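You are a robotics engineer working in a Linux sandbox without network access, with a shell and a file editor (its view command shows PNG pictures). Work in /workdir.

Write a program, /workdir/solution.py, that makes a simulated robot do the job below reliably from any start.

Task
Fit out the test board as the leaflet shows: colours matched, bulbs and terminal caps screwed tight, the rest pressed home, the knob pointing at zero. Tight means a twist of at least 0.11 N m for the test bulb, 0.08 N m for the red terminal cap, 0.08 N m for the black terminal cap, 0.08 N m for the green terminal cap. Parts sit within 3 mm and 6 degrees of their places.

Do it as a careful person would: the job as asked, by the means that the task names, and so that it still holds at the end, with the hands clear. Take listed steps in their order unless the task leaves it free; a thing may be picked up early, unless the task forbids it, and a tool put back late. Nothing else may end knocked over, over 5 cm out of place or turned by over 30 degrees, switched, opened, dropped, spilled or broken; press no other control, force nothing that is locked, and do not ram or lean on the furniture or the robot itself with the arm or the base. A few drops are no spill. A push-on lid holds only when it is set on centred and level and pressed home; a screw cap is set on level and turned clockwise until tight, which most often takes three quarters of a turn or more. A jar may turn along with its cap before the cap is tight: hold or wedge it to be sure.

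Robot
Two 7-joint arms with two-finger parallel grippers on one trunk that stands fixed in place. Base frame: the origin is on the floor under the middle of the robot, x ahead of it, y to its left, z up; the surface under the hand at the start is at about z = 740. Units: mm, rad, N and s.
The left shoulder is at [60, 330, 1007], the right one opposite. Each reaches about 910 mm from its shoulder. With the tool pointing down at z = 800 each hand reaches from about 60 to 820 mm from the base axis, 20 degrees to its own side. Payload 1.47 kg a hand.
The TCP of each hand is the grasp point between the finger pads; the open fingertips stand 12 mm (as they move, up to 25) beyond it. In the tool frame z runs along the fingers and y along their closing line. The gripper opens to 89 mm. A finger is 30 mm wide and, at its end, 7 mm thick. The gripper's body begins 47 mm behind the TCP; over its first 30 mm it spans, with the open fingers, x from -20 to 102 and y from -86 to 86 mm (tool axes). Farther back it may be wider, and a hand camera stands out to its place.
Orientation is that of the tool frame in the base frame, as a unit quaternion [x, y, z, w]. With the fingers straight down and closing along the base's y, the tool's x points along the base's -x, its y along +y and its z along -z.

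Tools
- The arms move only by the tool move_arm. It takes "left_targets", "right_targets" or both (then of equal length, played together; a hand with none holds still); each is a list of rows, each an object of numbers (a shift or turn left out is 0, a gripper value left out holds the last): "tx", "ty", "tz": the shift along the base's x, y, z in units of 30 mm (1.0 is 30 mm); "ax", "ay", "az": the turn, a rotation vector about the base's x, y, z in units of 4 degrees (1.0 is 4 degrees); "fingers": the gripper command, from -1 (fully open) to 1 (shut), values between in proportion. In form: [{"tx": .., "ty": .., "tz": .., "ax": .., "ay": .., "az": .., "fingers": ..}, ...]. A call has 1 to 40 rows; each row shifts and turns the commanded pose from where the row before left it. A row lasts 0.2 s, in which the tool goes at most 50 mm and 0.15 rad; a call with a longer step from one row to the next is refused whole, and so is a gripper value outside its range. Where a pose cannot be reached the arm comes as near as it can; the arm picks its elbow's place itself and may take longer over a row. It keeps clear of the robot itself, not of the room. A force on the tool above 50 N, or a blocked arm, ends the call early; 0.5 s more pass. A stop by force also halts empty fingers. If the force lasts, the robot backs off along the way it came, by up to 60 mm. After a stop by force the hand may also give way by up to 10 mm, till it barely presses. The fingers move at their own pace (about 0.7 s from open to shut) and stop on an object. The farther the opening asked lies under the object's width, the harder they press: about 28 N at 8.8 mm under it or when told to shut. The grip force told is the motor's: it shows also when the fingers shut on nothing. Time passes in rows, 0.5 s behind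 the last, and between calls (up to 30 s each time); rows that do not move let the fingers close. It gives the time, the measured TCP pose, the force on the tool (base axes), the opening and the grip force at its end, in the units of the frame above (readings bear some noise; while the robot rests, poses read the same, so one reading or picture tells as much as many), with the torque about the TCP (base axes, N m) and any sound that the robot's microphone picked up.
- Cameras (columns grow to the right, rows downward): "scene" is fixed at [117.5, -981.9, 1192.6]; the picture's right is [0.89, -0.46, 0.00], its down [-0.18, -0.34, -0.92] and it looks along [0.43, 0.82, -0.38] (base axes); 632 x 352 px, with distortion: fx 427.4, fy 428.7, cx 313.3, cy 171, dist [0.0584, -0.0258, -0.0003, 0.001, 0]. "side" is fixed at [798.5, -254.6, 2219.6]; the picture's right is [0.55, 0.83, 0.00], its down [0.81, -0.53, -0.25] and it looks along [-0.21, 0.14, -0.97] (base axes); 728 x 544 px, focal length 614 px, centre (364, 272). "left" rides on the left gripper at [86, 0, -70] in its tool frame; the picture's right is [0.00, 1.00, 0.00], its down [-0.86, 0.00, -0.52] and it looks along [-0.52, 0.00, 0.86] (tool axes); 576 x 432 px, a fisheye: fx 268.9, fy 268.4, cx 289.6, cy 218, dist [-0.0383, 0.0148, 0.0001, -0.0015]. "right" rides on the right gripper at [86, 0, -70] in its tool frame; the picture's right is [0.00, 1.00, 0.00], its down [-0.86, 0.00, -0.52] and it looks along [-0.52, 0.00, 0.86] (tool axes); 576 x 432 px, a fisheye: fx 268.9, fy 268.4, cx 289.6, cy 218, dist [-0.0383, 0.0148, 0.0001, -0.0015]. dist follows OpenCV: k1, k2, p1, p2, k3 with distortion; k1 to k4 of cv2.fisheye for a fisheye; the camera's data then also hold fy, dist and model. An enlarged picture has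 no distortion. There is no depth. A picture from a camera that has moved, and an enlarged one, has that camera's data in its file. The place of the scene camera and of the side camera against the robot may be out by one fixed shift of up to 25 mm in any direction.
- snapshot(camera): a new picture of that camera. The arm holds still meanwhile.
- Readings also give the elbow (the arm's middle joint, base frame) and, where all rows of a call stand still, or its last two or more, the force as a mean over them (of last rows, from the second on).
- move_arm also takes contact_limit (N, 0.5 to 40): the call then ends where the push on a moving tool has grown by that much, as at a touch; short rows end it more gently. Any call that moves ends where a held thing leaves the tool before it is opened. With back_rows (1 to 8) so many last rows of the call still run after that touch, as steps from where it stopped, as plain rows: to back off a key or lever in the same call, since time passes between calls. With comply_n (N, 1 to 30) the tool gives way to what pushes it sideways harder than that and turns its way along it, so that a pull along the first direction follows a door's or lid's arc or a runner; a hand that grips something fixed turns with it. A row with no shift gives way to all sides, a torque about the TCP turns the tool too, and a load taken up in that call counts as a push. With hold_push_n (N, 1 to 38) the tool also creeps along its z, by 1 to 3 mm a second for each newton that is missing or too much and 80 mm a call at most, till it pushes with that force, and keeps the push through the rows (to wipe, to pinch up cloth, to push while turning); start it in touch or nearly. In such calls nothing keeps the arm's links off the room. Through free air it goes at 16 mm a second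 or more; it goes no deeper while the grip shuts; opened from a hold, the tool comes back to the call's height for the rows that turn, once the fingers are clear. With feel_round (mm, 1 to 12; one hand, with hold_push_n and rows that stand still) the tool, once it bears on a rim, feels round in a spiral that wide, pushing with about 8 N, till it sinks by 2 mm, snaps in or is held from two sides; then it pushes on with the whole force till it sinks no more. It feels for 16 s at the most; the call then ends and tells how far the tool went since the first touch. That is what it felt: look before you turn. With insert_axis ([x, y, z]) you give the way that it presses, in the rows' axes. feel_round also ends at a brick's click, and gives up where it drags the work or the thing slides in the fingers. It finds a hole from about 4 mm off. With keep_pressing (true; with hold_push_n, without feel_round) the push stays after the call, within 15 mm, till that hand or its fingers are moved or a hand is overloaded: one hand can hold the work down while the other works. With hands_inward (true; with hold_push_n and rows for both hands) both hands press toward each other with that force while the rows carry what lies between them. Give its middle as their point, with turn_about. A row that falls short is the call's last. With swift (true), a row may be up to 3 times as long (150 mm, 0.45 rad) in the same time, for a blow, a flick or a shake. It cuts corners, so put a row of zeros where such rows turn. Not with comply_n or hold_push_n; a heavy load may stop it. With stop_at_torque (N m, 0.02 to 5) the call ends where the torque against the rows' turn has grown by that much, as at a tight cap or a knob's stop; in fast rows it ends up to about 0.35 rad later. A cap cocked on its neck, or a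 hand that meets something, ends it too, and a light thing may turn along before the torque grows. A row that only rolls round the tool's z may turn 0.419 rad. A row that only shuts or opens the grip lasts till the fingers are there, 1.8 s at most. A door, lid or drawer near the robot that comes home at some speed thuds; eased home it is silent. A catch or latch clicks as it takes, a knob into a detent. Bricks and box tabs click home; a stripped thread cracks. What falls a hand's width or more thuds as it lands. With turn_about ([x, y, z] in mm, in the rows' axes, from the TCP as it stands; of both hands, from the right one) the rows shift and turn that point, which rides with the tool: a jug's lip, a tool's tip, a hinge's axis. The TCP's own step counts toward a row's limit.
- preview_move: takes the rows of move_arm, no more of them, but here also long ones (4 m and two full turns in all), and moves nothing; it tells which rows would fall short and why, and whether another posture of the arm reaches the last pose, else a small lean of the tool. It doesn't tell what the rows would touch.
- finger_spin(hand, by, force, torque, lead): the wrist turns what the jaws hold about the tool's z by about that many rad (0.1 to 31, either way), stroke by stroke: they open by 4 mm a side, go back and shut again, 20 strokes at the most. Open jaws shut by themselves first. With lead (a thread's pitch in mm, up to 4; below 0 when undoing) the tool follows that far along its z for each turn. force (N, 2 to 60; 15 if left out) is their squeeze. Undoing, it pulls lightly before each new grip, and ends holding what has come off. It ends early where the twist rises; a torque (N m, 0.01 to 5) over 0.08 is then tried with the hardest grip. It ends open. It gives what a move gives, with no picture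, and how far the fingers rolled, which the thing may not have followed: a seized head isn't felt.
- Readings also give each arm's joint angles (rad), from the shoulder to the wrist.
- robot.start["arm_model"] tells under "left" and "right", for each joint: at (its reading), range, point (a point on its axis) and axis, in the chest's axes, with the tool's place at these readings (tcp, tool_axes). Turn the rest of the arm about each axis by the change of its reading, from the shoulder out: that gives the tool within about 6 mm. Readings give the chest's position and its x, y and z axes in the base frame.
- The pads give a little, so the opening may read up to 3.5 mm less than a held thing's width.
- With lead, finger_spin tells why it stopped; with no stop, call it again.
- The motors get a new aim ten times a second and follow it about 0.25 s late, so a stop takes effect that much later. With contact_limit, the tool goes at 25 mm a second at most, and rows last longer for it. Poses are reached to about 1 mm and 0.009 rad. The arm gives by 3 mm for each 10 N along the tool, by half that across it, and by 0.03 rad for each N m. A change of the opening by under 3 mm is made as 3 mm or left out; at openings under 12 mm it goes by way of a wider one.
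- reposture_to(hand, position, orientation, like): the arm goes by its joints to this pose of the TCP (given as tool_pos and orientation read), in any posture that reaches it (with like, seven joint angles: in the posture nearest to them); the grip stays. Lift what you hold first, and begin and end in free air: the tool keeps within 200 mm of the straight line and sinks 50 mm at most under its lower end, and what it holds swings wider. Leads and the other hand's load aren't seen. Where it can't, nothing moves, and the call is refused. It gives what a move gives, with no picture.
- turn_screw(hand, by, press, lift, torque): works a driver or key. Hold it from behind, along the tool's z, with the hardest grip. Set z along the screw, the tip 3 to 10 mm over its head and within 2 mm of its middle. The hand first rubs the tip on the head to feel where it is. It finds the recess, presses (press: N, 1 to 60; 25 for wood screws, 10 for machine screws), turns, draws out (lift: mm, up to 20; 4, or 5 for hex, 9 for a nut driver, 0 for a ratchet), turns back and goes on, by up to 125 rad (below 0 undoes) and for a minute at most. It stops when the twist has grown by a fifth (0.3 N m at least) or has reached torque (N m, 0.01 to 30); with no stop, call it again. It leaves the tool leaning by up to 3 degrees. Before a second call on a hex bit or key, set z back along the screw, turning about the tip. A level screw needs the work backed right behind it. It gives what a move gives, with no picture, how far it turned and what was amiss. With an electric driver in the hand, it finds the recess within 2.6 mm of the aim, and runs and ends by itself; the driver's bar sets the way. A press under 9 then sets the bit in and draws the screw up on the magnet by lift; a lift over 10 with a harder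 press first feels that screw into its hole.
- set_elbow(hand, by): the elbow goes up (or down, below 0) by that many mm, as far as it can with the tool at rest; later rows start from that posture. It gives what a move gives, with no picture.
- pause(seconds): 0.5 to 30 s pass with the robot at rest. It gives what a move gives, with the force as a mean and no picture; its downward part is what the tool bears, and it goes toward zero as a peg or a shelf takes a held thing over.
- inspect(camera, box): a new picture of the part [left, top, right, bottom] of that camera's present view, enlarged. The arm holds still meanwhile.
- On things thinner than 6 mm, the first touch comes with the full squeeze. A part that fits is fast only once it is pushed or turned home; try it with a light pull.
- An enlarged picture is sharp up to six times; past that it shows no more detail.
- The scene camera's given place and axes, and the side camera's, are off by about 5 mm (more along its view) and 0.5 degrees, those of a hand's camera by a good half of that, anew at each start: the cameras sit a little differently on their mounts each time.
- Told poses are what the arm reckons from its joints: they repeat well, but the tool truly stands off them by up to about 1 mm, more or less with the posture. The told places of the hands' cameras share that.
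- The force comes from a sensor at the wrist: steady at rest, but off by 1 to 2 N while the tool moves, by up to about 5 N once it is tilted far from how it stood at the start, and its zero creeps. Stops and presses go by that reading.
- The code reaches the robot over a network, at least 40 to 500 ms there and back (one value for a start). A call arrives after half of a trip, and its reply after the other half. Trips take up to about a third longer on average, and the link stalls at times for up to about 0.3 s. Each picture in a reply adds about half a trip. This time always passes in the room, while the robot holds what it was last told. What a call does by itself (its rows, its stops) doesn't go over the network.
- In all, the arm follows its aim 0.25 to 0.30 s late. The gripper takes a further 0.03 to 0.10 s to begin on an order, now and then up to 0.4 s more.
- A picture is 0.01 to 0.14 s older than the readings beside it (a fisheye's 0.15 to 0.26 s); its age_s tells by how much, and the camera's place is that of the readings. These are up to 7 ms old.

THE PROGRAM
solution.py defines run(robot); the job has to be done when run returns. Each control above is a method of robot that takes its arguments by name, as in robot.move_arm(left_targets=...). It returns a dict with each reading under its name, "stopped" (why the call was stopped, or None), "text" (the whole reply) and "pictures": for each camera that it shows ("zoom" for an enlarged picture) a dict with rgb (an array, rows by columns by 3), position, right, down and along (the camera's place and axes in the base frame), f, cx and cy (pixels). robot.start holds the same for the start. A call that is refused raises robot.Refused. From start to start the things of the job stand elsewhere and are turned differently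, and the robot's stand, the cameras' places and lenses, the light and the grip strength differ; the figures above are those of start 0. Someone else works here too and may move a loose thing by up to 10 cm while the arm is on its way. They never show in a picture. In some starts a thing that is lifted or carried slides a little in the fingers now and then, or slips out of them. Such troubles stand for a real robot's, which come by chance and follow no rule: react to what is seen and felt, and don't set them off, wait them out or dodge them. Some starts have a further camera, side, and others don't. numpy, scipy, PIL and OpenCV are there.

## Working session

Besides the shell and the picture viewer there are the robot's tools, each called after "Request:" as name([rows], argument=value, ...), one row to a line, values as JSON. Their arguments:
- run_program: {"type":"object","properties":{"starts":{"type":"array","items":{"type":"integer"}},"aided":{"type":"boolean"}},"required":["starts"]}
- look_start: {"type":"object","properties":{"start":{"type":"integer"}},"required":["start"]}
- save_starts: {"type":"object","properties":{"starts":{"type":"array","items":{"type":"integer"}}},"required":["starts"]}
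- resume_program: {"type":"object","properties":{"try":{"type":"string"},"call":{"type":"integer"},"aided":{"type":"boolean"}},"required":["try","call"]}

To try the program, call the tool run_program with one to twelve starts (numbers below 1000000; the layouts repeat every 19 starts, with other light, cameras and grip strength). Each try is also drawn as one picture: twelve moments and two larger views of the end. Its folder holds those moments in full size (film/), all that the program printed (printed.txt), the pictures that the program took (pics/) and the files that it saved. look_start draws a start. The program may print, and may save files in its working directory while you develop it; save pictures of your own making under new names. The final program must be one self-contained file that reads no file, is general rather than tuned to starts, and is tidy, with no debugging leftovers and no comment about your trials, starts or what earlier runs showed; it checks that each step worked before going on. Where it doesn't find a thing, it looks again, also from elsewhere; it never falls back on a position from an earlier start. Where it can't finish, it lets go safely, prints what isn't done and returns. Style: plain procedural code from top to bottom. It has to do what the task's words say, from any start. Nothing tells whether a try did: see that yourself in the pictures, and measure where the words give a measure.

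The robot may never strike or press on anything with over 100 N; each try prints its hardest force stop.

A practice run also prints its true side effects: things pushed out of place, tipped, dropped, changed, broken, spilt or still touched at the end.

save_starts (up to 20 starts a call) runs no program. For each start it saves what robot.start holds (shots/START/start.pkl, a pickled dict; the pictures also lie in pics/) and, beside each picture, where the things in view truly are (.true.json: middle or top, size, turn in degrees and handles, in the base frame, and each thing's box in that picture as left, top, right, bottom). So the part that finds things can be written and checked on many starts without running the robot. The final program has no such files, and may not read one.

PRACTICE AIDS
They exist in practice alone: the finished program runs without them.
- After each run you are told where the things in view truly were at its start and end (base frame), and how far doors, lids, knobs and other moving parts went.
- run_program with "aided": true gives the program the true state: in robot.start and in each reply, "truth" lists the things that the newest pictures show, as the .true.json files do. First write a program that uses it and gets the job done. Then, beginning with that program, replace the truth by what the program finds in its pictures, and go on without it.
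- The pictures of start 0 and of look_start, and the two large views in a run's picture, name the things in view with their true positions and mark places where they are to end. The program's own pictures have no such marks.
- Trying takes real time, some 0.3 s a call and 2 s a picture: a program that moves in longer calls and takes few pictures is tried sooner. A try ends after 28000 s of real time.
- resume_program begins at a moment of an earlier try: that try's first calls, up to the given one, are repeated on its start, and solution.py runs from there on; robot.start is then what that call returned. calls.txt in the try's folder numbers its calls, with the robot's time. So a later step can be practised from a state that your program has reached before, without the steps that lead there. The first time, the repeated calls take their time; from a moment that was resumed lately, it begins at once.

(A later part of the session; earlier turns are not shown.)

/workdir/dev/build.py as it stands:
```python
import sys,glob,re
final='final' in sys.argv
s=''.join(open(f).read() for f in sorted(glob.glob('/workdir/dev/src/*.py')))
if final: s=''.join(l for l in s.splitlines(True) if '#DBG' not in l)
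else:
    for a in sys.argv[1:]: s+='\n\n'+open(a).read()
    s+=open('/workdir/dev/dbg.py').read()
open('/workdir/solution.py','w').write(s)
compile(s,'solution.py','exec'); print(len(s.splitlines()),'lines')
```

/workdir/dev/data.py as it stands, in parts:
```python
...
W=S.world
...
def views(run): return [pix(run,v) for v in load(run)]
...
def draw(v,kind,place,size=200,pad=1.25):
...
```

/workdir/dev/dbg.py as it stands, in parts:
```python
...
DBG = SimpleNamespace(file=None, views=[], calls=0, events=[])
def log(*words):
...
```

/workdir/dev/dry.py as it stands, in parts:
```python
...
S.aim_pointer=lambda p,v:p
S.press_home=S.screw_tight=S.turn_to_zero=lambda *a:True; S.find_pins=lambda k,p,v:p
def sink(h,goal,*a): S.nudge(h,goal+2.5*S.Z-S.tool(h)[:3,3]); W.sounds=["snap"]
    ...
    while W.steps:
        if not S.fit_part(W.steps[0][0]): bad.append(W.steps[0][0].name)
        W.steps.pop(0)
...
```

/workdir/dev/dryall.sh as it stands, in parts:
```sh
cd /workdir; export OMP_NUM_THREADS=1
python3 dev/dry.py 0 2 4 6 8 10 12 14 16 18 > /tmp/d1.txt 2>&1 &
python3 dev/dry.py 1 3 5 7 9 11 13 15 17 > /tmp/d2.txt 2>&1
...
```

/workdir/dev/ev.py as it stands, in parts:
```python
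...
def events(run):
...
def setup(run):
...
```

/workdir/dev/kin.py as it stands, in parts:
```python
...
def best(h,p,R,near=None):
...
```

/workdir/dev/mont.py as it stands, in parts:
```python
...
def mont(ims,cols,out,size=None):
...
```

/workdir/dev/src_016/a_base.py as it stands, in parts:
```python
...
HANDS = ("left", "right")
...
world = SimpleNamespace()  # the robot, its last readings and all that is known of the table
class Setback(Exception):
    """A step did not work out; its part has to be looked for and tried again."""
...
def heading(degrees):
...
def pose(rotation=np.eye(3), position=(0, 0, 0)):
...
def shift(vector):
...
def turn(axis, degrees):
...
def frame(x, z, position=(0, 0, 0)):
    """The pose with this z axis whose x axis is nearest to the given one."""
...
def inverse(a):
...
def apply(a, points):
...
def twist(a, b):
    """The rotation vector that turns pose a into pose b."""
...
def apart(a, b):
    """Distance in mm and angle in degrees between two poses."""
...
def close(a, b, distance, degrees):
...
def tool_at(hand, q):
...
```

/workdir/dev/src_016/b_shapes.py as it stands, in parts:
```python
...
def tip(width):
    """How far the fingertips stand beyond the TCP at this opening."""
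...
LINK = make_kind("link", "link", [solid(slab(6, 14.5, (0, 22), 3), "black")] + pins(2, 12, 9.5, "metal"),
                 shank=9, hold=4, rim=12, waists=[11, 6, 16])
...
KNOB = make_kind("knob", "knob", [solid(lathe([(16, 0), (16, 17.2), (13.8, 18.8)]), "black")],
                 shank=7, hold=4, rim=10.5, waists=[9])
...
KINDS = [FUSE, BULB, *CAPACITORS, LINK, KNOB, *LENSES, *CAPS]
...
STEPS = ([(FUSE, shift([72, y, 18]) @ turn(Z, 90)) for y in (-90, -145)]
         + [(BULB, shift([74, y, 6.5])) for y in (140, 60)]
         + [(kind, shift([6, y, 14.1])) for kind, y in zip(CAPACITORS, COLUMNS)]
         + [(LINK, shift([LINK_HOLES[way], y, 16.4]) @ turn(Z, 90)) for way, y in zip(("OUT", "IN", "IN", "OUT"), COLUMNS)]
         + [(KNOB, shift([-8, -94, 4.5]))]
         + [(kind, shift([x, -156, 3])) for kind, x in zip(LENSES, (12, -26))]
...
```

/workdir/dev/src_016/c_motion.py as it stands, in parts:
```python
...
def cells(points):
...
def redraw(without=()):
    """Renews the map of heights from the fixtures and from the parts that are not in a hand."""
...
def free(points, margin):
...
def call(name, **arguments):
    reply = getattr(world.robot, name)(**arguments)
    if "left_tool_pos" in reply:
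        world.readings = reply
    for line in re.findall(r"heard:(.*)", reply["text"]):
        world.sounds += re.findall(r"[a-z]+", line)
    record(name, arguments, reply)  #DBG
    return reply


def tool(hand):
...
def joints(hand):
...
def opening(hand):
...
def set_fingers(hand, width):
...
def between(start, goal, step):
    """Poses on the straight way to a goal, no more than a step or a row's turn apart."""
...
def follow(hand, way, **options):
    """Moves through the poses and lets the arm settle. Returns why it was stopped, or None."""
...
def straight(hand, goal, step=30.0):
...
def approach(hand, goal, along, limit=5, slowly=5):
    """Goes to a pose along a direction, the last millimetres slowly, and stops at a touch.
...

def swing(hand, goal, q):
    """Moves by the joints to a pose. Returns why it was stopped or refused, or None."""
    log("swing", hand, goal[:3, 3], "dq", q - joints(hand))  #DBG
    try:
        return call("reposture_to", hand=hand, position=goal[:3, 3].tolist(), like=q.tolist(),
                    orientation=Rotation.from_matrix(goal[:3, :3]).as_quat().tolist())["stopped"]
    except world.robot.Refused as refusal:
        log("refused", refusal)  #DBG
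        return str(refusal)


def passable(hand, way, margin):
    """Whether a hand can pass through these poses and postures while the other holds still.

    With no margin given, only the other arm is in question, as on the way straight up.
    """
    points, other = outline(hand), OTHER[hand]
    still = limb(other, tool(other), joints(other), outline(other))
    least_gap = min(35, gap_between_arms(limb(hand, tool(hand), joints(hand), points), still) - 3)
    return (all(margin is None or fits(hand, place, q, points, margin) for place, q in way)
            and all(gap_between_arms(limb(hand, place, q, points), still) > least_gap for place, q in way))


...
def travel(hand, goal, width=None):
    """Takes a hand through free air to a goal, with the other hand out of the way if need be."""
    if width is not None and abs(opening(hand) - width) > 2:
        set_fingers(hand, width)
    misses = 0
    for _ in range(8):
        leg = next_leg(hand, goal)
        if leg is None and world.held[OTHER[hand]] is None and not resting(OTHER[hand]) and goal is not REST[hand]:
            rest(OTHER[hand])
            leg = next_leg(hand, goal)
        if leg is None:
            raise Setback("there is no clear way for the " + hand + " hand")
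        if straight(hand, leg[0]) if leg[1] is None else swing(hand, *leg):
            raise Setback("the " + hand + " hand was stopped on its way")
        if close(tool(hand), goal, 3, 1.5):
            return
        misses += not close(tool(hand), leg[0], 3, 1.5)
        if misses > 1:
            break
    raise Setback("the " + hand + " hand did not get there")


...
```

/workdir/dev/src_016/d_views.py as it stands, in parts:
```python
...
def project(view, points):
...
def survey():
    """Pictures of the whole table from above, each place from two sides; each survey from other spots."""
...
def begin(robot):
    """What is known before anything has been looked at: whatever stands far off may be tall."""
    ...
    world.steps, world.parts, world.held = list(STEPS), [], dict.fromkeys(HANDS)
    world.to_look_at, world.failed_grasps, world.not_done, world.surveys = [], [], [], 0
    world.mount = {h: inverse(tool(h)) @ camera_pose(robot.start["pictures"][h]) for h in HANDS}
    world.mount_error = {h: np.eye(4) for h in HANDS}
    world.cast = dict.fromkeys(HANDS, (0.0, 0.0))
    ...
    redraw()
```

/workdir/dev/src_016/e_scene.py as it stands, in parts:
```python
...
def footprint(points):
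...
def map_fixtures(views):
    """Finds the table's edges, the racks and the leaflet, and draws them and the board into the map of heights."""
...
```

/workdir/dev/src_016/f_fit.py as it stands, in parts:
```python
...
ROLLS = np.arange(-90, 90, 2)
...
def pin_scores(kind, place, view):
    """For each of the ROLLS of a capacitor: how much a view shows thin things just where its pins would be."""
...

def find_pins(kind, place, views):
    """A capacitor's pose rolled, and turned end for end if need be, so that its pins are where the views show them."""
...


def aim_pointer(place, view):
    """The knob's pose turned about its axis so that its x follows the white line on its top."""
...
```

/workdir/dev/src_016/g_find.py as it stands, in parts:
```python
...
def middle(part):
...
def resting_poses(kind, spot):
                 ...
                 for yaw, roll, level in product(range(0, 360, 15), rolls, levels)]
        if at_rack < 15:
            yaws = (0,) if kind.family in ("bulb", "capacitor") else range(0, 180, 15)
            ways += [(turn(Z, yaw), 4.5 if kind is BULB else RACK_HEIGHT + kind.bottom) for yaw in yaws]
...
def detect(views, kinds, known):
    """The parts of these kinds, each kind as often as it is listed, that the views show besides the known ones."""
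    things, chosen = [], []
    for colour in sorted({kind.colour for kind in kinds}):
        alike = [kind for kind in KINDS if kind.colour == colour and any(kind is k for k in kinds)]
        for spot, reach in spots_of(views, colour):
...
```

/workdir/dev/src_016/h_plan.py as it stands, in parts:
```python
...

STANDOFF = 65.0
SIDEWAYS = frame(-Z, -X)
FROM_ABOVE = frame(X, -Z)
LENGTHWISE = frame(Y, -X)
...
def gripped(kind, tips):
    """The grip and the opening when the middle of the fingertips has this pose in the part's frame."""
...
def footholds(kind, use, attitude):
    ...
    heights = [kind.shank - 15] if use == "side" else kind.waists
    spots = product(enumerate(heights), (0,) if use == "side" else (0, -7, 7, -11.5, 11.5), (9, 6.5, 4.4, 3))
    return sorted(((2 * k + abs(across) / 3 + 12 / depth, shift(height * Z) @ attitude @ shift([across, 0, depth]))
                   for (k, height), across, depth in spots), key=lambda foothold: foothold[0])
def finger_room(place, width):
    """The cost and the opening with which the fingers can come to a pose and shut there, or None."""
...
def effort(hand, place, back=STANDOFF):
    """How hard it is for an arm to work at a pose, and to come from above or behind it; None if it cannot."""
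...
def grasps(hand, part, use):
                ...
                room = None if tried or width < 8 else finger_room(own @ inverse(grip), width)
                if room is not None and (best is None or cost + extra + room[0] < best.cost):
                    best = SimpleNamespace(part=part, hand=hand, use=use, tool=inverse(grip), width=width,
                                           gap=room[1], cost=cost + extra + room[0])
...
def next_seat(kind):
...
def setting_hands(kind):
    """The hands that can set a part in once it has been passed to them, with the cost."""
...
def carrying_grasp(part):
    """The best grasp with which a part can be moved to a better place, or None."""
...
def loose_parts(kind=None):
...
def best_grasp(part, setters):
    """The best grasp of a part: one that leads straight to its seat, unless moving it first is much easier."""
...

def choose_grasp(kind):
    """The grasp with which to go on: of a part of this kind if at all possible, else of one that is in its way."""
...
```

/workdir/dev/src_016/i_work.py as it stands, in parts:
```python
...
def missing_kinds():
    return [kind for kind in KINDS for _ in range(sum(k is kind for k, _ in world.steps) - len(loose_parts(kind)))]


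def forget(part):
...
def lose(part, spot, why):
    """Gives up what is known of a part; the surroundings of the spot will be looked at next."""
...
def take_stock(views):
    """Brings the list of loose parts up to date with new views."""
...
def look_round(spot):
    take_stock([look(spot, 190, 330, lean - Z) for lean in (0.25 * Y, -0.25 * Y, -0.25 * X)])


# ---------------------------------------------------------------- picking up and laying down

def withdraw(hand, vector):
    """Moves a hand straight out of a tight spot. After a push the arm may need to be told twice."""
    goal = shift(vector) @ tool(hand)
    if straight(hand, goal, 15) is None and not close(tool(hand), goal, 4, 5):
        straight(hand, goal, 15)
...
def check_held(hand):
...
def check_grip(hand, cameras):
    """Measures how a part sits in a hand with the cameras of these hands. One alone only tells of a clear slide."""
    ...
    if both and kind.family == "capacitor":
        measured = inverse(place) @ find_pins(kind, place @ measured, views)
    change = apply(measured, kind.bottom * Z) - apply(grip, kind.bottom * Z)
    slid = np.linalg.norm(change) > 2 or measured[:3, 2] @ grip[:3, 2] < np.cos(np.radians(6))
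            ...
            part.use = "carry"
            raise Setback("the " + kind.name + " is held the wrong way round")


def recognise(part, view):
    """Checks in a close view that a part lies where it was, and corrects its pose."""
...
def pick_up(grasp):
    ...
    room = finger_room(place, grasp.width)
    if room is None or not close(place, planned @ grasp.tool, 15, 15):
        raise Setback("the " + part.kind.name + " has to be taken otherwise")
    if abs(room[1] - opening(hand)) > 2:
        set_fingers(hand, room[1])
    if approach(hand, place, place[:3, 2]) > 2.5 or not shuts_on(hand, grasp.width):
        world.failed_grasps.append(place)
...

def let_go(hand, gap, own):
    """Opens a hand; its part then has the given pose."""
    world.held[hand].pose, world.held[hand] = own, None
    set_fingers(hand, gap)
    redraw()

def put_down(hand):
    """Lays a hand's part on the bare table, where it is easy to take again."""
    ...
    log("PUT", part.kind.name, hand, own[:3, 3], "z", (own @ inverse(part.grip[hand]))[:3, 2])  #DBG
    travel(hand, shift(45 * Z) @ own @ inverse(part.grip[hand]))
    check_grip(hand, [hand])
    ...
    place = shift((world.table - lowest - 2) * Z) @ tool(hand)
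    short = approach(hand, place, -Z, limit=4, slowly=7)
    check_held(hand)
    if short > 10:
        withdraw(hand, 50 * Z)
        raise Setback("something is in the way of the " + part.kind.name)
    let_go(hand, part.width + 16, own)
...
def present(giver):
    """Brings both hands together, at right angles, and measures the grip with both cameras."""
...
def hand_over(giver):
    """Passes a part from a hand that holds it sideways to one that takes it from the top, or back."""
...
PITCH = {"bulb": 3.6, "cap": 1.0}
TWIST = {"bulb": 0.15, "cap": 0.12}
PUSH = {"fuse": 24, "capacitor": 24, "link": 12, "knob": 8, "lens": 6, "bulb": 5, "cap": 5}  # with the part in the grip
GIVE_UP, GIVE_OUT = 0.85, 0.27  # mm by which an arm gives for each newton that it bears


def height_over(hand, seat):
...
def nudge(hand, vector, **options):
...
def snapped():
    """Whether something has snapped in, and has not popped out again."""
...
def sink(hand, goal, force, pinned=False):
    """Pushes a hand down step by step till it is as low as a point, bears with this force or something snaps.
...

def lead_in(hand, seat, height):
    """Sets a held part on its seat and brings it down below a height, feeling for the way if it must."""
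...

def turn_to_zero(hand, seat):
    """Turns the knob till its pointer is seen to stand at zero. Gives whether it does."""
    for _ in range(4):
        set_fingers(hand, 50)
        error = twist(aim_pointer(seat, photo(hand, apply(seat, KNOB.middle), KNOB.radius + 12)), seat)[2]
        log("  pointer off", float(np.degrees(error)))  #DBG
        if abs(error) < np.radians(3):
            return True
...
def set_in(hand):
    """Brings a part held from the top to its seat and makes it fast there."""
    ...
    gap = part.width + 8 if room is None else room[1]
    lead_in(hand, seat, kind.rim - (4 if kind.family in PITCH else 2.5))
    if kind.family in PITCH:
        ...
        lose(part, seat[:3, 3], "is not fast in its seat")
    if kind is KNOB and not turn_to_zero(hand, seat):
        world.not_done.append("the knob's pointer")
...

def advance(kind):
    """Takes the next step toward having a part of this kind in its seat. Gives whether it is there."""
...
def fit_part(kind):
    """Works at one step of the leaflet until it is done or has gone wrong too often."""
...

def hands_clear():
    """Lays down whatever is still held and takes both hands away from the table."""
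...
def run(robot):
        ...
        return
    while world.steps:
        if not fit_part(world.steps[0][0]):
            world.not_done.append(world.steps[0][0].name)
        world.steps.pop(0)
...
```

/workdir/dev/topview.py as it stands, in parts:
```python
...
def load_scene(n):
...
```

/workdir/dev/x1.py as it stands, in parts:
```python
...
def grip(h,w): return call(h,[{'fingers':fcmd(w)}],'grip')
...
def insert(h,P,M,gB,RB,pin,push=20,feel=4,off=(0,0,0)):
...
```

```bash
cd /workdir
python3 dev/build.py; python3 - <<'E'
import sys; sys.path.insert(0,'dev')
from topview import *
for n in range(19):
    load_scene(n)
    out=[]
    for p in W.parts:
        d=min(-cv2.pointPolygonTest(np.float32(r[::2,:2]),S.middle(p)[:2].tolist(),True) for r in W.racks)
        if (p.pose[2,2]>0.9 and not p.kind.small) or d<0: out.append(f"{p.kind.name}(up {p.pose[2,2]:.1f}, rack {d:.0f})")
    print(n,out)
from ev import *
for run in sorted(glob.glob('runs/016_start*')):
    get=setup(run)
    o=[]
    for e in events(run):
        if e['kind']=='knob':
            v=get(e['views'][0]); P=e['before'] if e['name']!='grip' or e['call'] not in(1180,) else e['pose']
            if e['name']=='hover': P=e['pose']
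            a=S.aim_pointer(P,v); o.append((e['name'],round(float(np.degrees(S.twist(P,a))@P[:3,2]),1)))
    print(run,o)
E
```

```text
1971 lines
0 []
1 []
2 []
3 ['bulb(up 1.0, rack -35)']
4 []
5 []
6 ['bulb(up 1.0, rack -35)']
7 ['bulb(up 1.0, rack -36)']
8 []
9 ['bulb(up 1.0, rack -36)']
10 ['bulb(up 1.0, rack -35)']
11 []
12 []
13 ['bulb(up 1.0, rack -36)']
14 ['black capacitor(up 1.0, rack 0)']
15 []
16 []
17 []
18 ['bulb(up 1.0, rack 6)', 'bulb(up 1.0, rack 6)']
runs/016_start20 [('hover', 0.0), ('grip', 19.1), ('grip', 3.3), ('seated', 3.1)]
runs/016_start23 [('hover', -0.1), ('grip', -1.7), ('grip', 0.1), ('seated', -0.0)]
runs/016_start25 [('hover', 0.0), ('grip', -9.2), ('grip', 0.5), ('seated', 0.7)]
runs/016_start26 []
runs/016_start28 [('hover', 0.0), ('grip', 4.9), ('grip', 5.4), ('seated', 0.2)]
runs/016_start29 [('hover', 0.1), ('hover', 0.3), ('grip', 160.0), ('grip', -19.4), ('seated', -1.2)]
runs/016_start31 [('hover', -0.5), ('grip', 23.8), ('grip', -169.8), ('seated', 5.6)]
runs/016_start33 [('hover', -0.0), ('grip', 0.7), ('grip', 0.9), ('seated', 1.5)]
```

```bash
cd /workdir && python3 - <<'E'
import re
p='dev/src/f_fit.py'; s=open(p).read()
i=s.index('def find_pins')
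s=s[:i]+'''def find_pins(kind, place, views, doubt=np.inf):
    """A capacitor's pose rolled, and turned end for end if need be, so that its pins are where the views show them.

    The doubt tells by about how many degrees its roll may be off.
    """
    ends = [place, place @ shift(kind.top * Z) @ turn(X, 180)]
    scores = np.array([sum(pin_scores(kind, end, view) for view in views) for end in ends])
    end, roll = np.unravel_index((scores + [[1], [0]] - (ROLLS / doubt) ** 2).argmax(), scores.shape)
    log("    pins", scores.max(1), ROLLS[scores[0].argmax()], ROLLS[roll])  #DBG
    return ends[end] @ turn(Z, ROLLS[roll])


def aim_pointer(place, view):
    """The knob's pose turned about its axis so that its x follows the thin white line on its top."""
    x, y = np.mgrid[-20:20.1:0.2, -20:20.1:0.2]
    top = np.stack([x, y, np.full(x.shape, KNOB.top)], -1)
    grey = cv2.remap(np.float32(view.rgb.mean(2)), np.float32(project(view, apply(place, top))), None, cv2.INTER_LINEAR)
    thin = cv2.morphologyEx(grey, cv2.MORPH_TOPHAT, np.ones((25, 25))) * (np.hypot(x, y) < 14.5)
    labels = cv2.connectedComponents(np.uint8(thin >= np.percentile(thin[np.hypot(x, y) < 10], 98) / 2))[1]
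    line = top[labels == np.bincount(labels[np.hypot(x, y) < 10])[1:].argmax() + 1]
    along = np.linalg.eigh(np.cov(line.T))[1][:, -1]
    return place @ frame(along * np.sign(along @ line.mean(0)), Z)
'''
open(p,'w').write(s)
E
python3 dev/build.py; python3 - <<'E'
import sys; sys.path.insert(0,'dev')
from ev import *
ims=[]
for run in sorted(glob.glob('runs/016_start*')):
    get=setup(run)
    o=[]
    for e in events(run):
        if e['kind']=='knob':
            v=get(e['views'][0]); P=e['before'] if e['name']!='grip' or e['call'] not in(1180,1190) else e['pose']
            if e['name']=='hover': P=e['pose']
            a=S.aim_pointer(P,v); o.append((e['name'],round(float(np.degrees(S.twist(P,a))@P[:3,2]),1)))
            if e['name']=='grip': ims.append(draw(v,S.KNOB,P,200))
    print(run,o)
mont(ims,7,'pics/a.png')
E
```

```text
1975 lines
runs/016_start20 [('hover', 0.0), ('grip', 0.1), ('grip', 0.1), ('seated', 0.0)]
runs/016_start23 [('hover', -0.0), ('grip', -0.1), ('grip', 0.2), ('seated', 1.1)]
runs/016_start25 [('hover', 0.5), ('grip', 0.4), ('grip', 1.2), ('seated', 0.2)]
runs/016_start26 []
runs/016_start28 [('hover', -0.4), ('grip', -0.5), ('grip', 0.1), ('seated', 0.0)]
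runs/016_start29 [('hover', 0.1), ('hover', -0.0), ('grip', -0.7), ('grip', -0.2), ('seated', -0.1)]
runs/016_start31 [('hover', 0.0), ('grip', 11.7), ('grip', 11.1), ('seated', 5.6)]
runs/016_start33 [('hover', -0.1), ('grip', 1.1), ('grip', 1.1), ('seated', 0.2)]
```

View /workdir/pics/a.png

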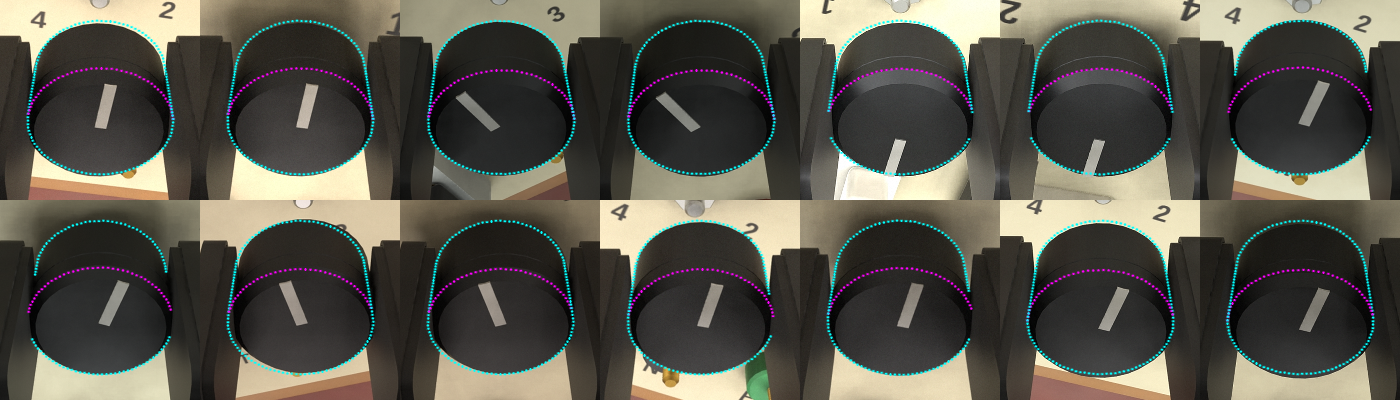

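```bash
cd /workdir && python3 - <<'E'
def sub(p,a,b,n=1):
    p='dev/src/'+p; s=open(p).read(); assert s.count(a)==n,(p,a,s.count(a)); open(p,'w').write(s.replace(a,b))
def cut(p,start,end,new):
    p='dev/src/'+p; s=open(p).read(); i=s.index(start); j=s.index(end,i) if end else len(s); open(p,'w').write(s[:i]+new+s[j:])

sub('c_motion.py','''    reply = getattr(world.robot, name)(**arguments)
''','''    try:
        reply = getattr(world.robot, name)(**arguments)
    except world.robot.Refused as refusal:
        log("refused", name, refusal)  #DBG
        raise Setback(f"{name} was refused: {refusal}") from None
''')
cut('c_motion.py','def swing(','def passable','''def swing(hand, goal, q):
    """Moves by the joints to a pose, in parts if the arm finds no way at once. Returns why it stopped, or None."""
    log("swing", hand, goal[:3, 3], "dq", q - joints(hand))  #DBG
    for parts in (1, 4, 9):
        stops = [(tool_at(hand, stop), stop) for stop in np.linspace(joints(hand), q, parts + 1)[1:-1]]
        try:
            for place, like in stops + [(goal, q)]:
                stopped = call("reposture_to", hand=hand, position=place[:3, 3].tolist(), like=like.tolist(),
                               orientation=Rotation.from_matrix(place[:3, :3]).as_quat().tolist())["stopped"]
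                if stopped:
                    return stopped
            return None
        except Setback:
            continue
    return "no way was found"


''')
sub('d_views.py','''    world.to_look_at, world.failed_grasps, world.not_done, world.surveys = [], [], [], 0
''','''    world.to_look_at, world.failed_grasps, world.not_done = [], [], []
    world.surveys, world.survey_due = 0, False
''')
sub('g_find.py','        if at_rack < 15:\n','        if at_rack < (45 if kind.family == "capacitor" else 15):\n')

# planner
sub('h_plan.py','''                if room is not None and (best is None or cost + extra + room[0] < best.cost):
''','''                if (room is not None and (best is None or cost + extra + room[0] < best.cost)
                        and gripped(part.kind, tips @ shift(-SURE_DEPTH * Z))[1] > width - 1.5):
''')
sub('h_plan.py','STANDOFF = 65.0\n','STANDOFF = 65.0\nSURE_DEPTH = 2.5  # a grasp must still hold if the fingers stop this much too early\n')
sub('h_plan.py','''    chosen = []
    for k in np.argsort(cost + 1000 * (room < 0.6 * kind.radius + 12))[:600]:
''','''    for doubtful in world.to_look_at:
        room[np.linalg.norm(spots - doubtful[:2], axis=1) < 70] = 0
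    chosen = []
    for k in np.argsort(cost + 1000 * (room < 0.6 * kind.radius + 12))[:600]:
''')
cut('h_plan.py','def choose_grasp',None,'''def dragging(part, setters):
    """How the shut fingertips, pressed on a part's top, can drag it to where it can be gripped; or None."""
    points = apply(part.pose, part.kind.points)
    crest = points[points[:, 2] > points[:, 2].max() - 1].mean(0)
    core, on_table = 0.8 * points + 0.2 * middle(part), footprint(world.table_top)
    ways = [distance * heading(bearing) for distance in (25, 50) for bearing in range(0, 360, 20)]
    rolls = part.kind.round and not part.kind.small
    for way in sorted(ways, key=lambda way: np.linalg.norm(way) + rolls * np.linalg.norm(np.cross(way, part.pose[:3, 2]))):
        if (all(free(core + share * way, 0) for share in (0.25, 0.5, 0.75)) and free(points + way + Z, 0)
                and on_table[cells(points + 1.5 * way)].all()
                and best_grasp(SimpleNamespace(kind=part.kind, pose=shift(way) @ part.pose), setters)):
            for tilt, hand, yaw in product((0, 15, -15, 30, -30), HANDS, range(0, 360, 30)):
                place = frame(heading(yaw), -Z, crest) @ turn(Y, tilt) @ shift([15 * np.sign(tilt), 0, -tip(0)])
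                if all(finger_room(stop, 0) and effort(hand, stop) is not None for stop in (place, shift(way) @ place)):
                    return SimpleNamespace(part=part, hand=hand, use="drag", place=place, way=way)
    return None


def on_its_seat(part):
    return np.linalg.norm((part.pose - next_seat(part.kind))[:2, 3]) < 6


def choose_grasp(kind):
    """The grasp with which to go on: of a part of this kind if at all possible, else of one that is in its way.

    Failing that, or after several missed grips, a way to drag the part free.
    """
    wanted, options = list(filter(on_its_seat, loose_parts(kind))) or loose_parts(kind), []
    redraw(wanted)
    setters = setting_hands(kind)
    for part in wanted:
        redraw([part])
        missed = sum(np.linalg.norm(failed[:3, 3] - middle(part)) < 60 for failed in world.failed_grasps)
        options.append(best_grasp(part, setters) if missed < 3 else None)
    if any(options):
        return min(filter(None, options), key=lambda grasp: grasp.cost)
    for part, neighbour in product(wanted, loose_parts()):
        if neighbour is not part and np.linalg.norm(middle(part) - middle(neighbour)) < 90:
            redraw([part, neighbour])
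            if best_grasp(part, setters):
                redraw([neighbour])
                grasp = carrying_grasp(neighbour)
                if grasp is not None:
                    return grasp
    world.failed_grasps.clear()
    for part in wanted:
        redraw([part])
        grasp = dragging(part, setters)
        if grasp is not None:
            return grasp
    return None
''')

W='i_work.py'
sub(W,'''    return [kind for kind in KINDS for _ in range(sum(k is kind for k, _ in world.steps) - len(loose_parts(kind)))]
''','''    return [kind for kind in KINDS
            for _ in range(sum(k is kind for k, _ in STEPS) - sum(part.kind is kind for part in world.parts))]
''')
sub(W,'''-0.25 * X)])

''','''-0.25 * X)])


def survey_again():
    world.survey_due, views = False, survey()
    map_fixtures(views)
    take_stock(views)

''')
sub(W,'''find_pins(kind, place @ measured, views)
''','''find_pins(kind, place @ measured, views, np.inf if part.use == "side" else 7)
''')
sub(W,'''            raise Setback("the " + kind.name + " is held the wrong way round")
''','''            raise Setback("the " + kind.name + " is held the wrong way round")
    if kind is KNOB and part.use == "axial":
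        part.grip[hand] = inverse(place) @ aim_pointer(place @ part.grip[hand], views[0])
''')
sub(W,'''    if room is None or not close(place, planned @ grasp.tool, 15, 15):
        raise Setback("the " + part.kind.name + " has to be taken otherwise")
    if abs(room[1] - opening(hand)) > 2:
        set_fingers(hand, room[1])
''','''    if not close(place, planned @ grasp.tool, *((1.5, 2.5) if room is None else (15, 15))):
        raise Setback("the " + part.kind.name + " has to be taken otherwise")
    gap = grasp.gap if room is None else room[1]
    if abs(gap - opening(hand)) > 2:
        set_fingers(hand, gap)
''')
sub(W,'''        set_fingers(hand, room[1])
        withdraw(hand, -STANDOFF''','''        set_fingers(hand, gap)
        withdraw(hand, -STANDOFF''')
sub(W,'''def let_go(hand, gap, own):''','''def drag(grasp):
    """Presses lightly on a part with the shut fingertips and slides it over the table."""
    part, hand = grasp.part, grasp.hand
    log("DRAG", part.kind.name, hand, middle(part), grasp.way, grasp.place[:3, 2])  #DBG
    redraw()
    travel(hand, shift(STANDOFF * Z) @ grasp.place, 0)
    if 1 < approach(hand, shift(-5 * Z) @ grasp.place, -Z, limit=3, slowly=9) < 9:
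        follow(hand, between(tool(hand), shift(grasp.way) @ tool(hand), 2.5), hold_push_n=4)
    withdraw(hand, STANDOFF * Z)
    lose(part, middle(part), "had to be dragged free")


def let_go(hand, gap, own):''')
sub(W,'travel(hand, shift(45 * Z) @ own @ inverse(part.grip[hand]))','travel(hand, shift(55 * Z) @ own @ inverse(part.grip[hand]))')
sub(W,'''    short = approach(hand, place, -Z, limit=4, slowly=7)
    check_held(hand)
    if short > 10:
        withdraw(hand, 50 * Z)
''','''    # A part that has swivelled in the fingers touches early, but gives way at a second touch.
    down = any(approach(hand, place, -Z, limit=4, slowly=7) < 10 for _ in range(4))
    check_held(hand)
    if not down:
        withdraw(hand, 50 * Z)
        world.to_look_at.append(np.r_[apply(own, part.kind.middle)[:2], world.table])
''')
cut(W,'def lead_in(','def turn_to_zero','''def lead_in(hand, seat):
    """Sets a held part into its seat, feeling for the way if it must. Gives whether it sits there."""
    part = world.held[hand]
    kind, place = part.kind, seat @ inverse(part.grip[hand])
    well_in = kind.rim - (4 if kind.family in PITCH else 2.5)
    if approach(hand, shift((kind.rim + 3) * Z) @ place, -Z) > 5:
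        return False
    log("  over", (tool(hand) - place)[:3, 3])  #DBG
    sink(hand, place[:3, 3] - 2.5 * Z, min(PUSH[kind.family], 12))
    if not snapped() and height_over(hand, seat) > (kind.rim - 1 if kind.family == "capacitor" else well_in):
        nudge(hand, 0 * Z, hold_push_n=10, feel_round=3 if kind.small or part.setbacks else 2, insert_axis=[0, 0, -1])
        log("  felt", (tool(hand) - place)[:3, 3], world.sounds)  #DBG
    if not snapped() and PUSH[kind.family] > 12 and height_over(hand, seat) < kind.rim - 0.6:
        sink(hand, np.r_[tool(hand)[:2, 3], place[2, 3] - 2.5], PUSH[kind.family])
    if snapped():
        return True
    check_grip(hand, [hand])
    height = height_over(hand, seat)
    log("  sits", float(height), apart(tool(hand) @ part.grip[hand], shift(height * Z) @ seat))  #DBG
    return height < well_in and close(tool(hand) @ part.grip[hand], shift(height * Z) @ seat, 4.5, 4 if kind is KNOB else 8)


def touch_top(hand, kind, seat):
    """Feels for a part's top with the shut fingertips. Gives by how much it stands higher than when it is home."""
    on_top = frame(tool(hand)[:3, 0], -Z, seat[:3, 3] + (kind.top + tip(0) + 0.4) * Z)
    straight(hand, shift((kind.rim + 6) * Z) @ on_top, 15)
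    set_fingers(hand, 0)
    approach(hand, shift(-7 * Z) @ on_top, -Z, limit=4, slowly=kind.rim + 8)
    log("  touch at", float((tool(hand) - on_top)[2, 3]), world.sounds)  #DBG
    return (tool(hand) - on_top)[2, 3]


def press_home(hand, kind, seat):
    """Presses a part home unless it has snapped in already. Gives whether it is fast, and its height."""
    height = touch_top(hand, kind, seat)
    home = tool(hand)[:3, 3] - height * Z
    if not snapped() and height > -HEIGHT_DOUBT:
        sink(hand, home - HEIGHT_DOUBT * Z, 37.2, pinned=True)
    return snapped(), tool(hand)[2, 3] - home[2]


def screw_tight(hand, kind, seat):
    """Screws a part down, and off again unless it gets tight after all its turns. Gives whether it is, and its height."""
    gap, rolled, tight = opening(hand), 0.0, False
    for _ in range(3):
        if not tight:
            text = call("finger_spin", hand=hand, by=22, force=15, torque=TWIST[kind.family], lead=PITCH[kind.family])["text"]
            rolled += sum(map(float, re.findall(r"fingers rolled: (-?[\\d.]+)", text)))
            tight = "rose to the torque" in text
    fast = tight and rolled > LEAST_ROLL
    if not fast:
        call("finger_spin", hand=hand, by=-min(rolled + 4, 25), force=15, torque=0.3, lead=-PITCH[kind.family])
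        set_fingers(hand, gap)
    return fast, touch_top(hand, kind, seat)


''')
sub(W,'''TWIST = {"bulb": 0.15, "cap": 0.12}
''','''TWIST = {"bulb": 0.15, "cap": 0.12}
LEAST_ROLL = 12.0  # rad; a thread that gets tight sooner is cocked
HEIGHT_DOUBT = 4.0  # by which a height felt with an arm may be out
''')
sub(W,'''    for _ in range(4):
        set_fingers(hand, 50)''','''    for _ in range(8):
        set_fingers(hand, 50)''')
sub(W,'np.radians(3):','np.radians(3.5):')
cut(W,'    lead_in(hand, seat, kind.rim','    if kind is KNOB and not turn_to_zero','''    if not lead_in(hand, seat):
        withdraw(hand, 45 * Z)
        part.shown = False
        raise Setback("the " + kind.name + " did not go in")
    on_axis = frame(tool(hand)[:3, 0], -Z, [*(tool(hand) @ part.grip[hand])[:2, 3], tool(hand)[2, 3]])
    let_go(hand, gap, seat)
    if kind.family in PITCH:
        straight(hand, on_axis, 3)
    fast, height = (screw_tight if kind.family in PITCH else press_home)(hand, kind, seat)
    withdraw(hand, 40 * Z)
    if height < -HEIGHT_DOUBT:
        lose(part, seat[:3, 3], "is not in its seat")
    part.done = fast and height < HEIGHT_DOUBT
    if not part.done:
        part.pose = shift(height * Z) @ seat
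        part.setbacks += 1
        raise Setback("the " + kind.name + " is not fast in its seat")
''')
cut(W,'def advance(kind)','def hands_clear','''def holding_hand():
    return next((hand for hand in HANDS if world.held[hand] is not None), None)


def fetch(kind):
    """Picks up a part of this kind, or clears the way for that."""
    grasp = choose_grasp(kind)
    if grasp is None:
        part = loose_parts(kind)[0]
        lose(part, middle(part), "cannot be reached")
    grasp.part.shown = False
    (drag if grasp.use == "drag" else pick_up)(grasp)


def advance(kind):
    """Takes the next step toward having a part of this kind in its seat. Gives whether it is there."""
    hand = holding_hand()
    if hand is not None:
        part = world.held[hand]
        check_held(hand)
        unwanted = part.kind is not kind or part.use == "carry" or part.setbacks > 2
        if unwanted and (part.use != "axial" or part.kind.small or part.setbacks > 4):
            put_down(hand)
            part.setbacks = 0
        elif unwanted or part.use == "side":
            hand_over(hand)
        elif not part.shown and (part.kind.family == "capacitor" or part.setbacks > 0):
            present(hand)
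        else:
            set_in(hand)
            return True
    elif world.to_look_at:
        look_round(world.to_look_at.pop())
    elif world.survey_due or not loose_parts(kind):
        survey_again()
    else:
        fetch(kind)
    return False


def make_safe():
    """Takes the next step toward laying down any capacitor that stands on its pins, where it may topple
    or work a rack out of place. Gives whether none stands."""
    standing = [part for part in loose_parts() if part.kind.family == "capacitor" and part.pose[2, 2] > 0.7]
    if holding_hand() or world.to_look_at:
        return advance(None)
    if standing:
        world.survey_due = True
        fetch(standing[0].kind)
    return not standing


def persist(step, *arguments):
    """Takes steps toward an aim until it is reached or too much has gone wrong. Gives whether it is reached."""
    setbacks, last_survey = 0, world.surveys + 4
    for _ in range(80):
        try:
            if step(*arguments):
                return True
        except Setback as setback:
            print("Setback:", setback)
            log("SETBACK", setback)  #DBG
            setbacks += 1
            world.survey_due |= setbacks % 4 == 0
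            if holding_hand():
                world.held[holding_hand()].setbacks += 1
        if setbacks > 14 or world.surveys >= last_survey:
            break
    return False


''')
sub(W,'''    while world.steps:
        if not fit_part(world.steps[0][0]):
''','''    world.survey_due = bool(missing_kinds())
    persist(make_safe)
    while world.steps:
        if not persist(advance, world.steps[0][0]):
''')
s=open('dev/dry.py').read()
s=s.replace("S.fit_part(W.steps[0][0])","S.persist(S.advance,W.steps[0][0])").replace("S.press_home=S.screw_tight=S.turn_to_zero=lambda *a:True; S.find_pins=lambda k,p,v:p","S.press_home=S.screw_tight=lambda *a:(True,0); S.turn_to_zero=lambda *a:True; S.find_pins=lambda k,p,*a:p; S.map_fixtures=lambda v:None\n_drag=S.drag\ndef drag(g):\n    g.part.pose=S.shift(g.way)@g.part.pose; _drag(g)\nS.drag=drag")
s=s.replace("    bad=[]\n","    bad=[]; S.persist(S.make_safe)\n")
open('dev/dry.py','w').write(s)
E
python3 dev/build.py; cat dev/dryall.sh; export OMP_NUM_THREADS=1; (python3 dev/dry.py 9 & python3 dev/dry.py 14; wait); grep -E "PICK|DRAG|SETBACK" /tmp/dry9.txt | cut -c1-170
```

```text
2082 lines
cd /workdir; export OMP_NUM_THREADS=1
python3 dev/dry.py 0 2 4 6 8 10 12 14 16 18 > /tmp/d1.txt 2>&1 &
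python3 dev/dry.py 1 3 5 7 9 11 13 15 17 > /tmp/d2.txt 2>&1
wait; cat /tmp/d1.txt /tmp/d2.txt | uniq -c | cut -c1-160
14 calls 361 time 918 cpu 30 []
9 calls 342 time 863 cpu 35 []
[0 0] PICK fuse left side [ 458.98 -184.25  753.84] cost 13.29 z [-0.31  0.03 -0.95] w 54.00 72.00
[24 43] PICK fuse right carry [ 662.13 -322.83  752.25] cost 39.66 z [-0.1   0.04 -0.99] w 36.04 54.04
[36 66] PICK fuse left side [ 462.   -130.    752.09] cost 12.34 z [ 0.27  0.15 -0.95] w 54.00 72.00
[59 109] PICK bulb left axial [710.23 186.01 782.55] cost 0.53 z [ 0.    0.01 -1.  ] w 45.02 63.02
[73 132] PICK bulb left side [586.82 374.44 759.99] cost 10.57 z [ 0.1   0.16 -0.98] w 26.00 44.00
[99 178] PICK yellow capacitor right carry [627.2  129.09 754.09] cost 34.62 z [ 0.29  0.35 -0.89] w 26.90 31.90
[114 208] PICK black capacitor left carry [570.   131.7  752.94] cost 30.07 z [ 0. -0. -1.] w 55.00 73.00
[127 236] PICK black capacitor right side [ 462.   -130.    752.75] cost 7.45 z [-0. -0. -1.] w 25.00 43.00
[151 280] PICK yellow capacitor left side [448.   -46.   753.72] cost 7.39 z [ 0.  0. -1.] w 27.00 45.00
[176 327] PICK blue capacitor right side [449.72 113.36 755.24] cost 7.80 z [-0.  0. -1.] w 30.00 48.00
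[202 376] PICK red capacitor left side [411.59  39.47 756.57] cost 7.50 z [ 0. -0. -1.] w 32.00 50.00
[226 420] PICK link left carry [846.2  157.64 746.35] cost 35.50 z [ 0.51 -0.29 -0.81] w 29.00 47.00
[238 445] PICK link right side [462.    94.   746.25] cost 8.77 z [-0. -0. -1.] w 29.00 47.00
[264 492] PICK link left carry [766.5  116.87 746.28] cost 35.86 z [ 0.2  -0.07 -0.98] w 34.00 52.00
[279 521] PICK link left side [462.    94.   746.25] cost 9.04 z [ 0.  0. -1.] w 29.00 47.00
[304 568] PICK link left carry [820.01 228.59 746.13] cost 37.79 z [ 0.32  0.49 -0.81] w 29.00 47.00
[316 595] PICK link right side [462.    94.   746.25] cost 8.77 z [-0. -0. -1.] w 29.00 47.00
[340 641] PICK link left carry [836.2   70.82 746.36] cost 40.44 z [ 0.63 -0.39 -0.67] w 29.00 47.00
[355 673] PICK link right side [462.    80.   746.25] cost 8.78 z [-0. -0. -1.] w 29.00 47.00
[378 718] PICK knob right axial [ 598.11 -435.79  749.56] cost 0.18 z [ 0.  0. -1.] w 31.82 49.82
[392 746] PICK orange lens right axial [ 469.33 -288.34  748.64] cost 0.06 z [-0.  0. -1.] w 16.98 34.98
[405 768] PICK green lens right axial [ 442.05 -327.63  748.58] cost 1.48 z [-0.01  0.   -1.  ] w 16.98 34.98
[418 790] PICK red terminal cap right axial [ 516.52 -332.02  749.64] cost 0.03 z [-0.  0. -1.] w 18.70 36.70
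[432 814] PICK black terminal cap right axial [ 560.28 -376.49  749.28] cost 0.14 z [ 0.  0. -1.] w 18.73 36.73
[446 837] PICK green terminal cap right axial [ 486.03 -431.96  749.41] cost 0.06 z [ 0.  0. -1.] w 18.66 36.66
```

```bash
cd /workdir && grep -h -A6 -E "PICK (link.*w 34|fuse.*w 3[5-9]|.*capacitor.*w [56][0-9]|bulb.*w 7)" runs/01[456]_start*/log.txt | grep -E "PICK|SETBACK|grip" | cut -c1-150; python3 - <<'E'
p='dev/src/h_plan.py'; s=open(p).read()
a='''    spots = product(enumerate(heights), (0,) if use == "side" else (0, -7, 7, -11.5, 11.5), (9, 6.5, 4.4, 3))
'''
b='''    centred = use == "side" or kind is LINK and abs(attitude[2, 1]) > 0.9  # a pad must bear on both pins or on none
    spots = product(enumerate(heights), (0,) if centred else (0, -7, 7, -11.5, 11.5), (9, 6.5, 4.4, 3))
'''
assert a in s; open(p,'w').write(s.replace(a,b))
E
python3 dev/build.py; bash dev/dryall.sh; grep -E "DRAG|SETBACK" /tmp/dry*.txt | cut -c1-170
```

```text
[817 1609] PICK blue capacitor right carry [463.34 106.56 754.61] cost 28.11 z [-0. -0. -1.] w 61.00 79.00
[825 1626]   grip blue capacitor right ['right'] fit 1.43 moved [ 0.44  0.32 -0.09] turned [-0.48 -1.44 -0.45]
[175 324] PICK yellow capacitor right carry [531.76 100.59 753.93] cost 37.31 z [ 0. -0. -1.] w 59.00 73.00
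[184 344]   grip yellow capacitor right 1 fit 1.14 foot moved [-0.62 -0.38 -0.07] turned [-0.05 -1.38  0.03] 
[320 772] PICK yellow capacitor left carry [601.3  134.62 753.41] cost 37.57 z [-0. -0. -1.] w 59.00 73.00
[328 790]   grip yellow capacitor left 1 fit 1.27 foot moved [-0.26  0.09 -0.03] turned [-0.23 -0.59  0.13] 
[121 252] PICK fuse right carry [ 661.63 -323.39  751.76] cost 39.71 z [-0.1   0.04 -0.99] w 36.04 54.04
[128 266]   grip fuse right 1 fit 1.26 foot moved [-0.18 -0.19 -0.13] turned [ 0.03 -1.17 -0.2 ] 
[131 272]   grip fuse right 1 fit 0.96 foot moved [ 0.29 -0.62 -2.7 ] turned [ 2.77 -0.34 -0.51] SLID
[582 1359] PICK link left carry [766.24 115.98 745.65] cost 35.82 z [ 0.19 -0.07 -0.98] w 34.00 52.00
[587 1367] SETBACK the link has to be taken otherwise
[587 1367] PICK link left carry [765.51 115.93 745.54] cost 37.41 z [ 0.19 -0.07 -0.98] w 34.00 52.00
[593 1381] SETBACK the link could not be gripped
[671 1529] PICK link left carry [764.11 107.23 745.91] cost 40.43 z [ 0.2  -0.07 -0.98] w 34.00 46.00
[680 1547] SETBACK the link could not be gripped
[694 1569] PICK link left carry [762.02  97.85 745.83] cost 53.47 z [ 0.2  -0.06 -0.98] w 34.00 39.00
[702 1587] SETBACK the link could not be gripped
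2083 lines
      1 0 calls 315 time 787 cpu 28 []
      1 2 calls 342 time 863 cpu 53 []
      1 4 calls 349 time 884 cpu 34 []
      1 6 calls 309 time 783 cpu 47 []
      1 8 calls 333 time 850 cpu 33 []
      1 10 calls 338 time 856 cpu 75 []
      1 Setback: the link had to be dragged free
      1 12 calls 364 time 929 cpu 31 []
      1 14 calls 361 time 918 cpu 31 []
      1 16 calls 313 time 792 cpu 29 []
     15 Setback: the link cannot be reached
      1 18 calls 445 time 1119 cpu 68 ['link']
      1 1 calls 351 time 888 cpu 33 []
      1 3 calls 307 time 776 cpu 26 []
      1 5 calls 333 time 854 cpu 35 []
      1 7 calls 326 time 832 cpu 33 []
      1 Setback: the link had to be dragged free
      1 9 calls 350 time 882 cpu 33 []
      1 11 calls 353 time 905 cpu 81 []
      1 13 calls 301 time 753 cpu 26 []
      1 15 calls 340 time 859 cpu 77 []
      2 Setback: the link had to be dragged free
      1 17 calls 347 time 886 cpu 31 []
/tmp/dry12.txt:[3045 682] DRAG link left [628.89 270.16 745.97] [19.15 16.07  0.  ] [ 0.  0. -1.]
/tmp/dry12.txt:[3051 697] SETBACK the link had to be dragged free
/tmp/dry17.txt:[3892 535] DRAG link left [485.22 221.47 746.28] [-25.   0.   0.] [ 0.  0. -1.]
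/tmp/dry17.txt:[3898 550] SETBACK the link had to be dragged free
/tmp/dry17.txt:[3942 633] DRAG link left [445.66 206.86 746.14] [23.49  8.55  0.  ] [ 0.  0. -1.]
/tmp/dry17.txt:[3946 645] SETBACK the link had to be dragged free
/tmp/dry18.txt:[4443 630] SETBACK the link cannot be reached
/tmp/dry18.txt:[4450 638] SETBACK the link cannot be reached
/tmp/dry18.txt:[4456 644] SETBACK the link cannot be reached
/tmp/dry18.txt:[4462 650] SETBACK the link cannot be reached
/tmp/dry18.txt:[4519 730] SETBACK the link cannot be reached
/tmp/dry18.txt:[4525 737] SETBACK the link cannot be reached
/tmp/dry18.txt:[4531 743] SETBACK the link cannot be reached
/tmp/dry18.txt:[4537 749] SETBACK the link cannot be reached
/tmp/dry18.txt:[4593 826] SETBACK the link cannot be reached
/tmp/dry18.txt:[4599 834] SETBACK the link cannot be reached
/tmp/dry18.txt:[4605 839] SETBACK the link cannot be reached
/tmp/dry18.txt:[4611 845] SETBACK the link cannot be reached
/tmp/dry18.txt:[4667 923] SETBACK the link cannot be reached
/tmp/dry18.txt:[4673 930] SETBACK the link cannot be reached
/tmp/dry18.txt:[4679 936] SETBACK the link cannot be reached
/tmp/dry9.txt:[2126 642] DRAG link left [743.01 125.42 746.28] [-23.49   8.55   0.  ] [ 0.26  0.   -0.97]
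/tmp/dry9.txt:[2132 658] SETBACK the link had to be dragged free
```

```bash
cd /workdir; grep -E "PICK link" /tmp/dry18.txt /tmp/dry17.txt /tmp/dry12.txt | cut -c1-150; python3 dev/topview.py 18 17 12 9
```

```text
/tmp/dry18.txt:[4336 424] PICK link left carry [809.61 388.   746.14] cost 28.31 z [ 0.19 -0.09 -0.98] w 29.00 47.00
/tmp/dry18.txt:[4351 454] PICK link right side [462.   136.   746.01] cost 8.90 z [-0.  0. -1.] w 29.00 47.00
/tmp/dry18.txt:[4374 496] PICK link left carry [450.75 297.57 746.18] cost 29.39 z [ 0. -0. -1.] w 29.00 41.00
/tmp/dry18.txt:[4385 519] PICK link right side [462.   136.   746.01] cost 8.79 z [-0. -0. -1.] w 29.00 47.00
/tmp/dry18.txt:[4407 560] PICK link left carry [543.45 257.17 746.13] cost 30.70 z [ 0. -0. -1.] w 29.00 43.00
/tmp/dry18.txt:[4421 588] PICK link right side [462.   136.   746.01] cost 8.76 z [-0. -0. -1.] w 29.00 47.00
/tmp/dry17.txt:[3843 443] PICK link left side [665.07 453.19 746.06] cost 8.91 z [ 0. -0. -1.] w 29.00 47.00
/tmp/dry17.txt:[3869 493] PICK link right side [352.52 198.71 746.06] cost 8.98 z [-0.  0. -1.] w 29.00 47.00
/tmp/dry17.txt:[3905 558] PICK link left carry [485.22 221.47 746.28] cost 23.99 z [ 0.  0. -1.] w 29.00 41.00
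/tmp/dry17.txt:[3918 584] PICK link right side [364.   164.   746.05] cost 8.84 z [-0. -0. -1.] w 29.00 47.00
/tmp/dry17.txt:[3953 652] PICK link left carry [445.66 206.86 746.14] cost 27.73 z [-0. -0. -1.] w 29.00 41.00
/tmp/dry17.txt:[3964 675] PICK link right side [364.   192.   746.05] cost 9.04 z [ 0. -0. -1.] w 29.00 47.00
/tmp/dry12.txt:[2930 457] PICK link left carry [807.53 283.86 745.57] cost 29.92 z [ 0.18 -0.11 -0.98] w 29.00 47.00
/tmp/dry12.txt:[2945 486] PICK link right side [406.   178.   745.64] cost 8.92 z [-0.  0. -1.] w 29.00 47.00
/tmp/dry12.txt:[2968 529] PICK link left carry [786.37 398.15 745.82] cost 33.59 z [ 0.13 -0.39 -0.91] w 29.00 47.00
/tmp/dry12.txt:[2982 556] PICK link right side [406.   178.   745.64] cost 8.85 z [-0. -0. -1.] w 29.00 47.00
/tmp/dry12.txt:[3004 598] PICK link left carry [871.38 305.76 745.6 ] cost 40.77 z [ 0.46 -0.58 -0.67] w 29.00 47.00
/tmp/dry12.txt:[3021 635] PICK link right side [406.   178.   745.64] cost 9.59 z [ 0.  0. -1.] w 29.00 47.00
/tmp/dry12.txt:[3059 707] PICK link left carry [628.89 270.16 745.97] cost 29.18 z [-0. -0. -1.] w 34.00 52.00
/tmp/dry12.txt:[3072 733] PICK link right side [406.   178.   745.64] cost 8.74 z [-0. -0. -1.] w 29.00 47.00
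```

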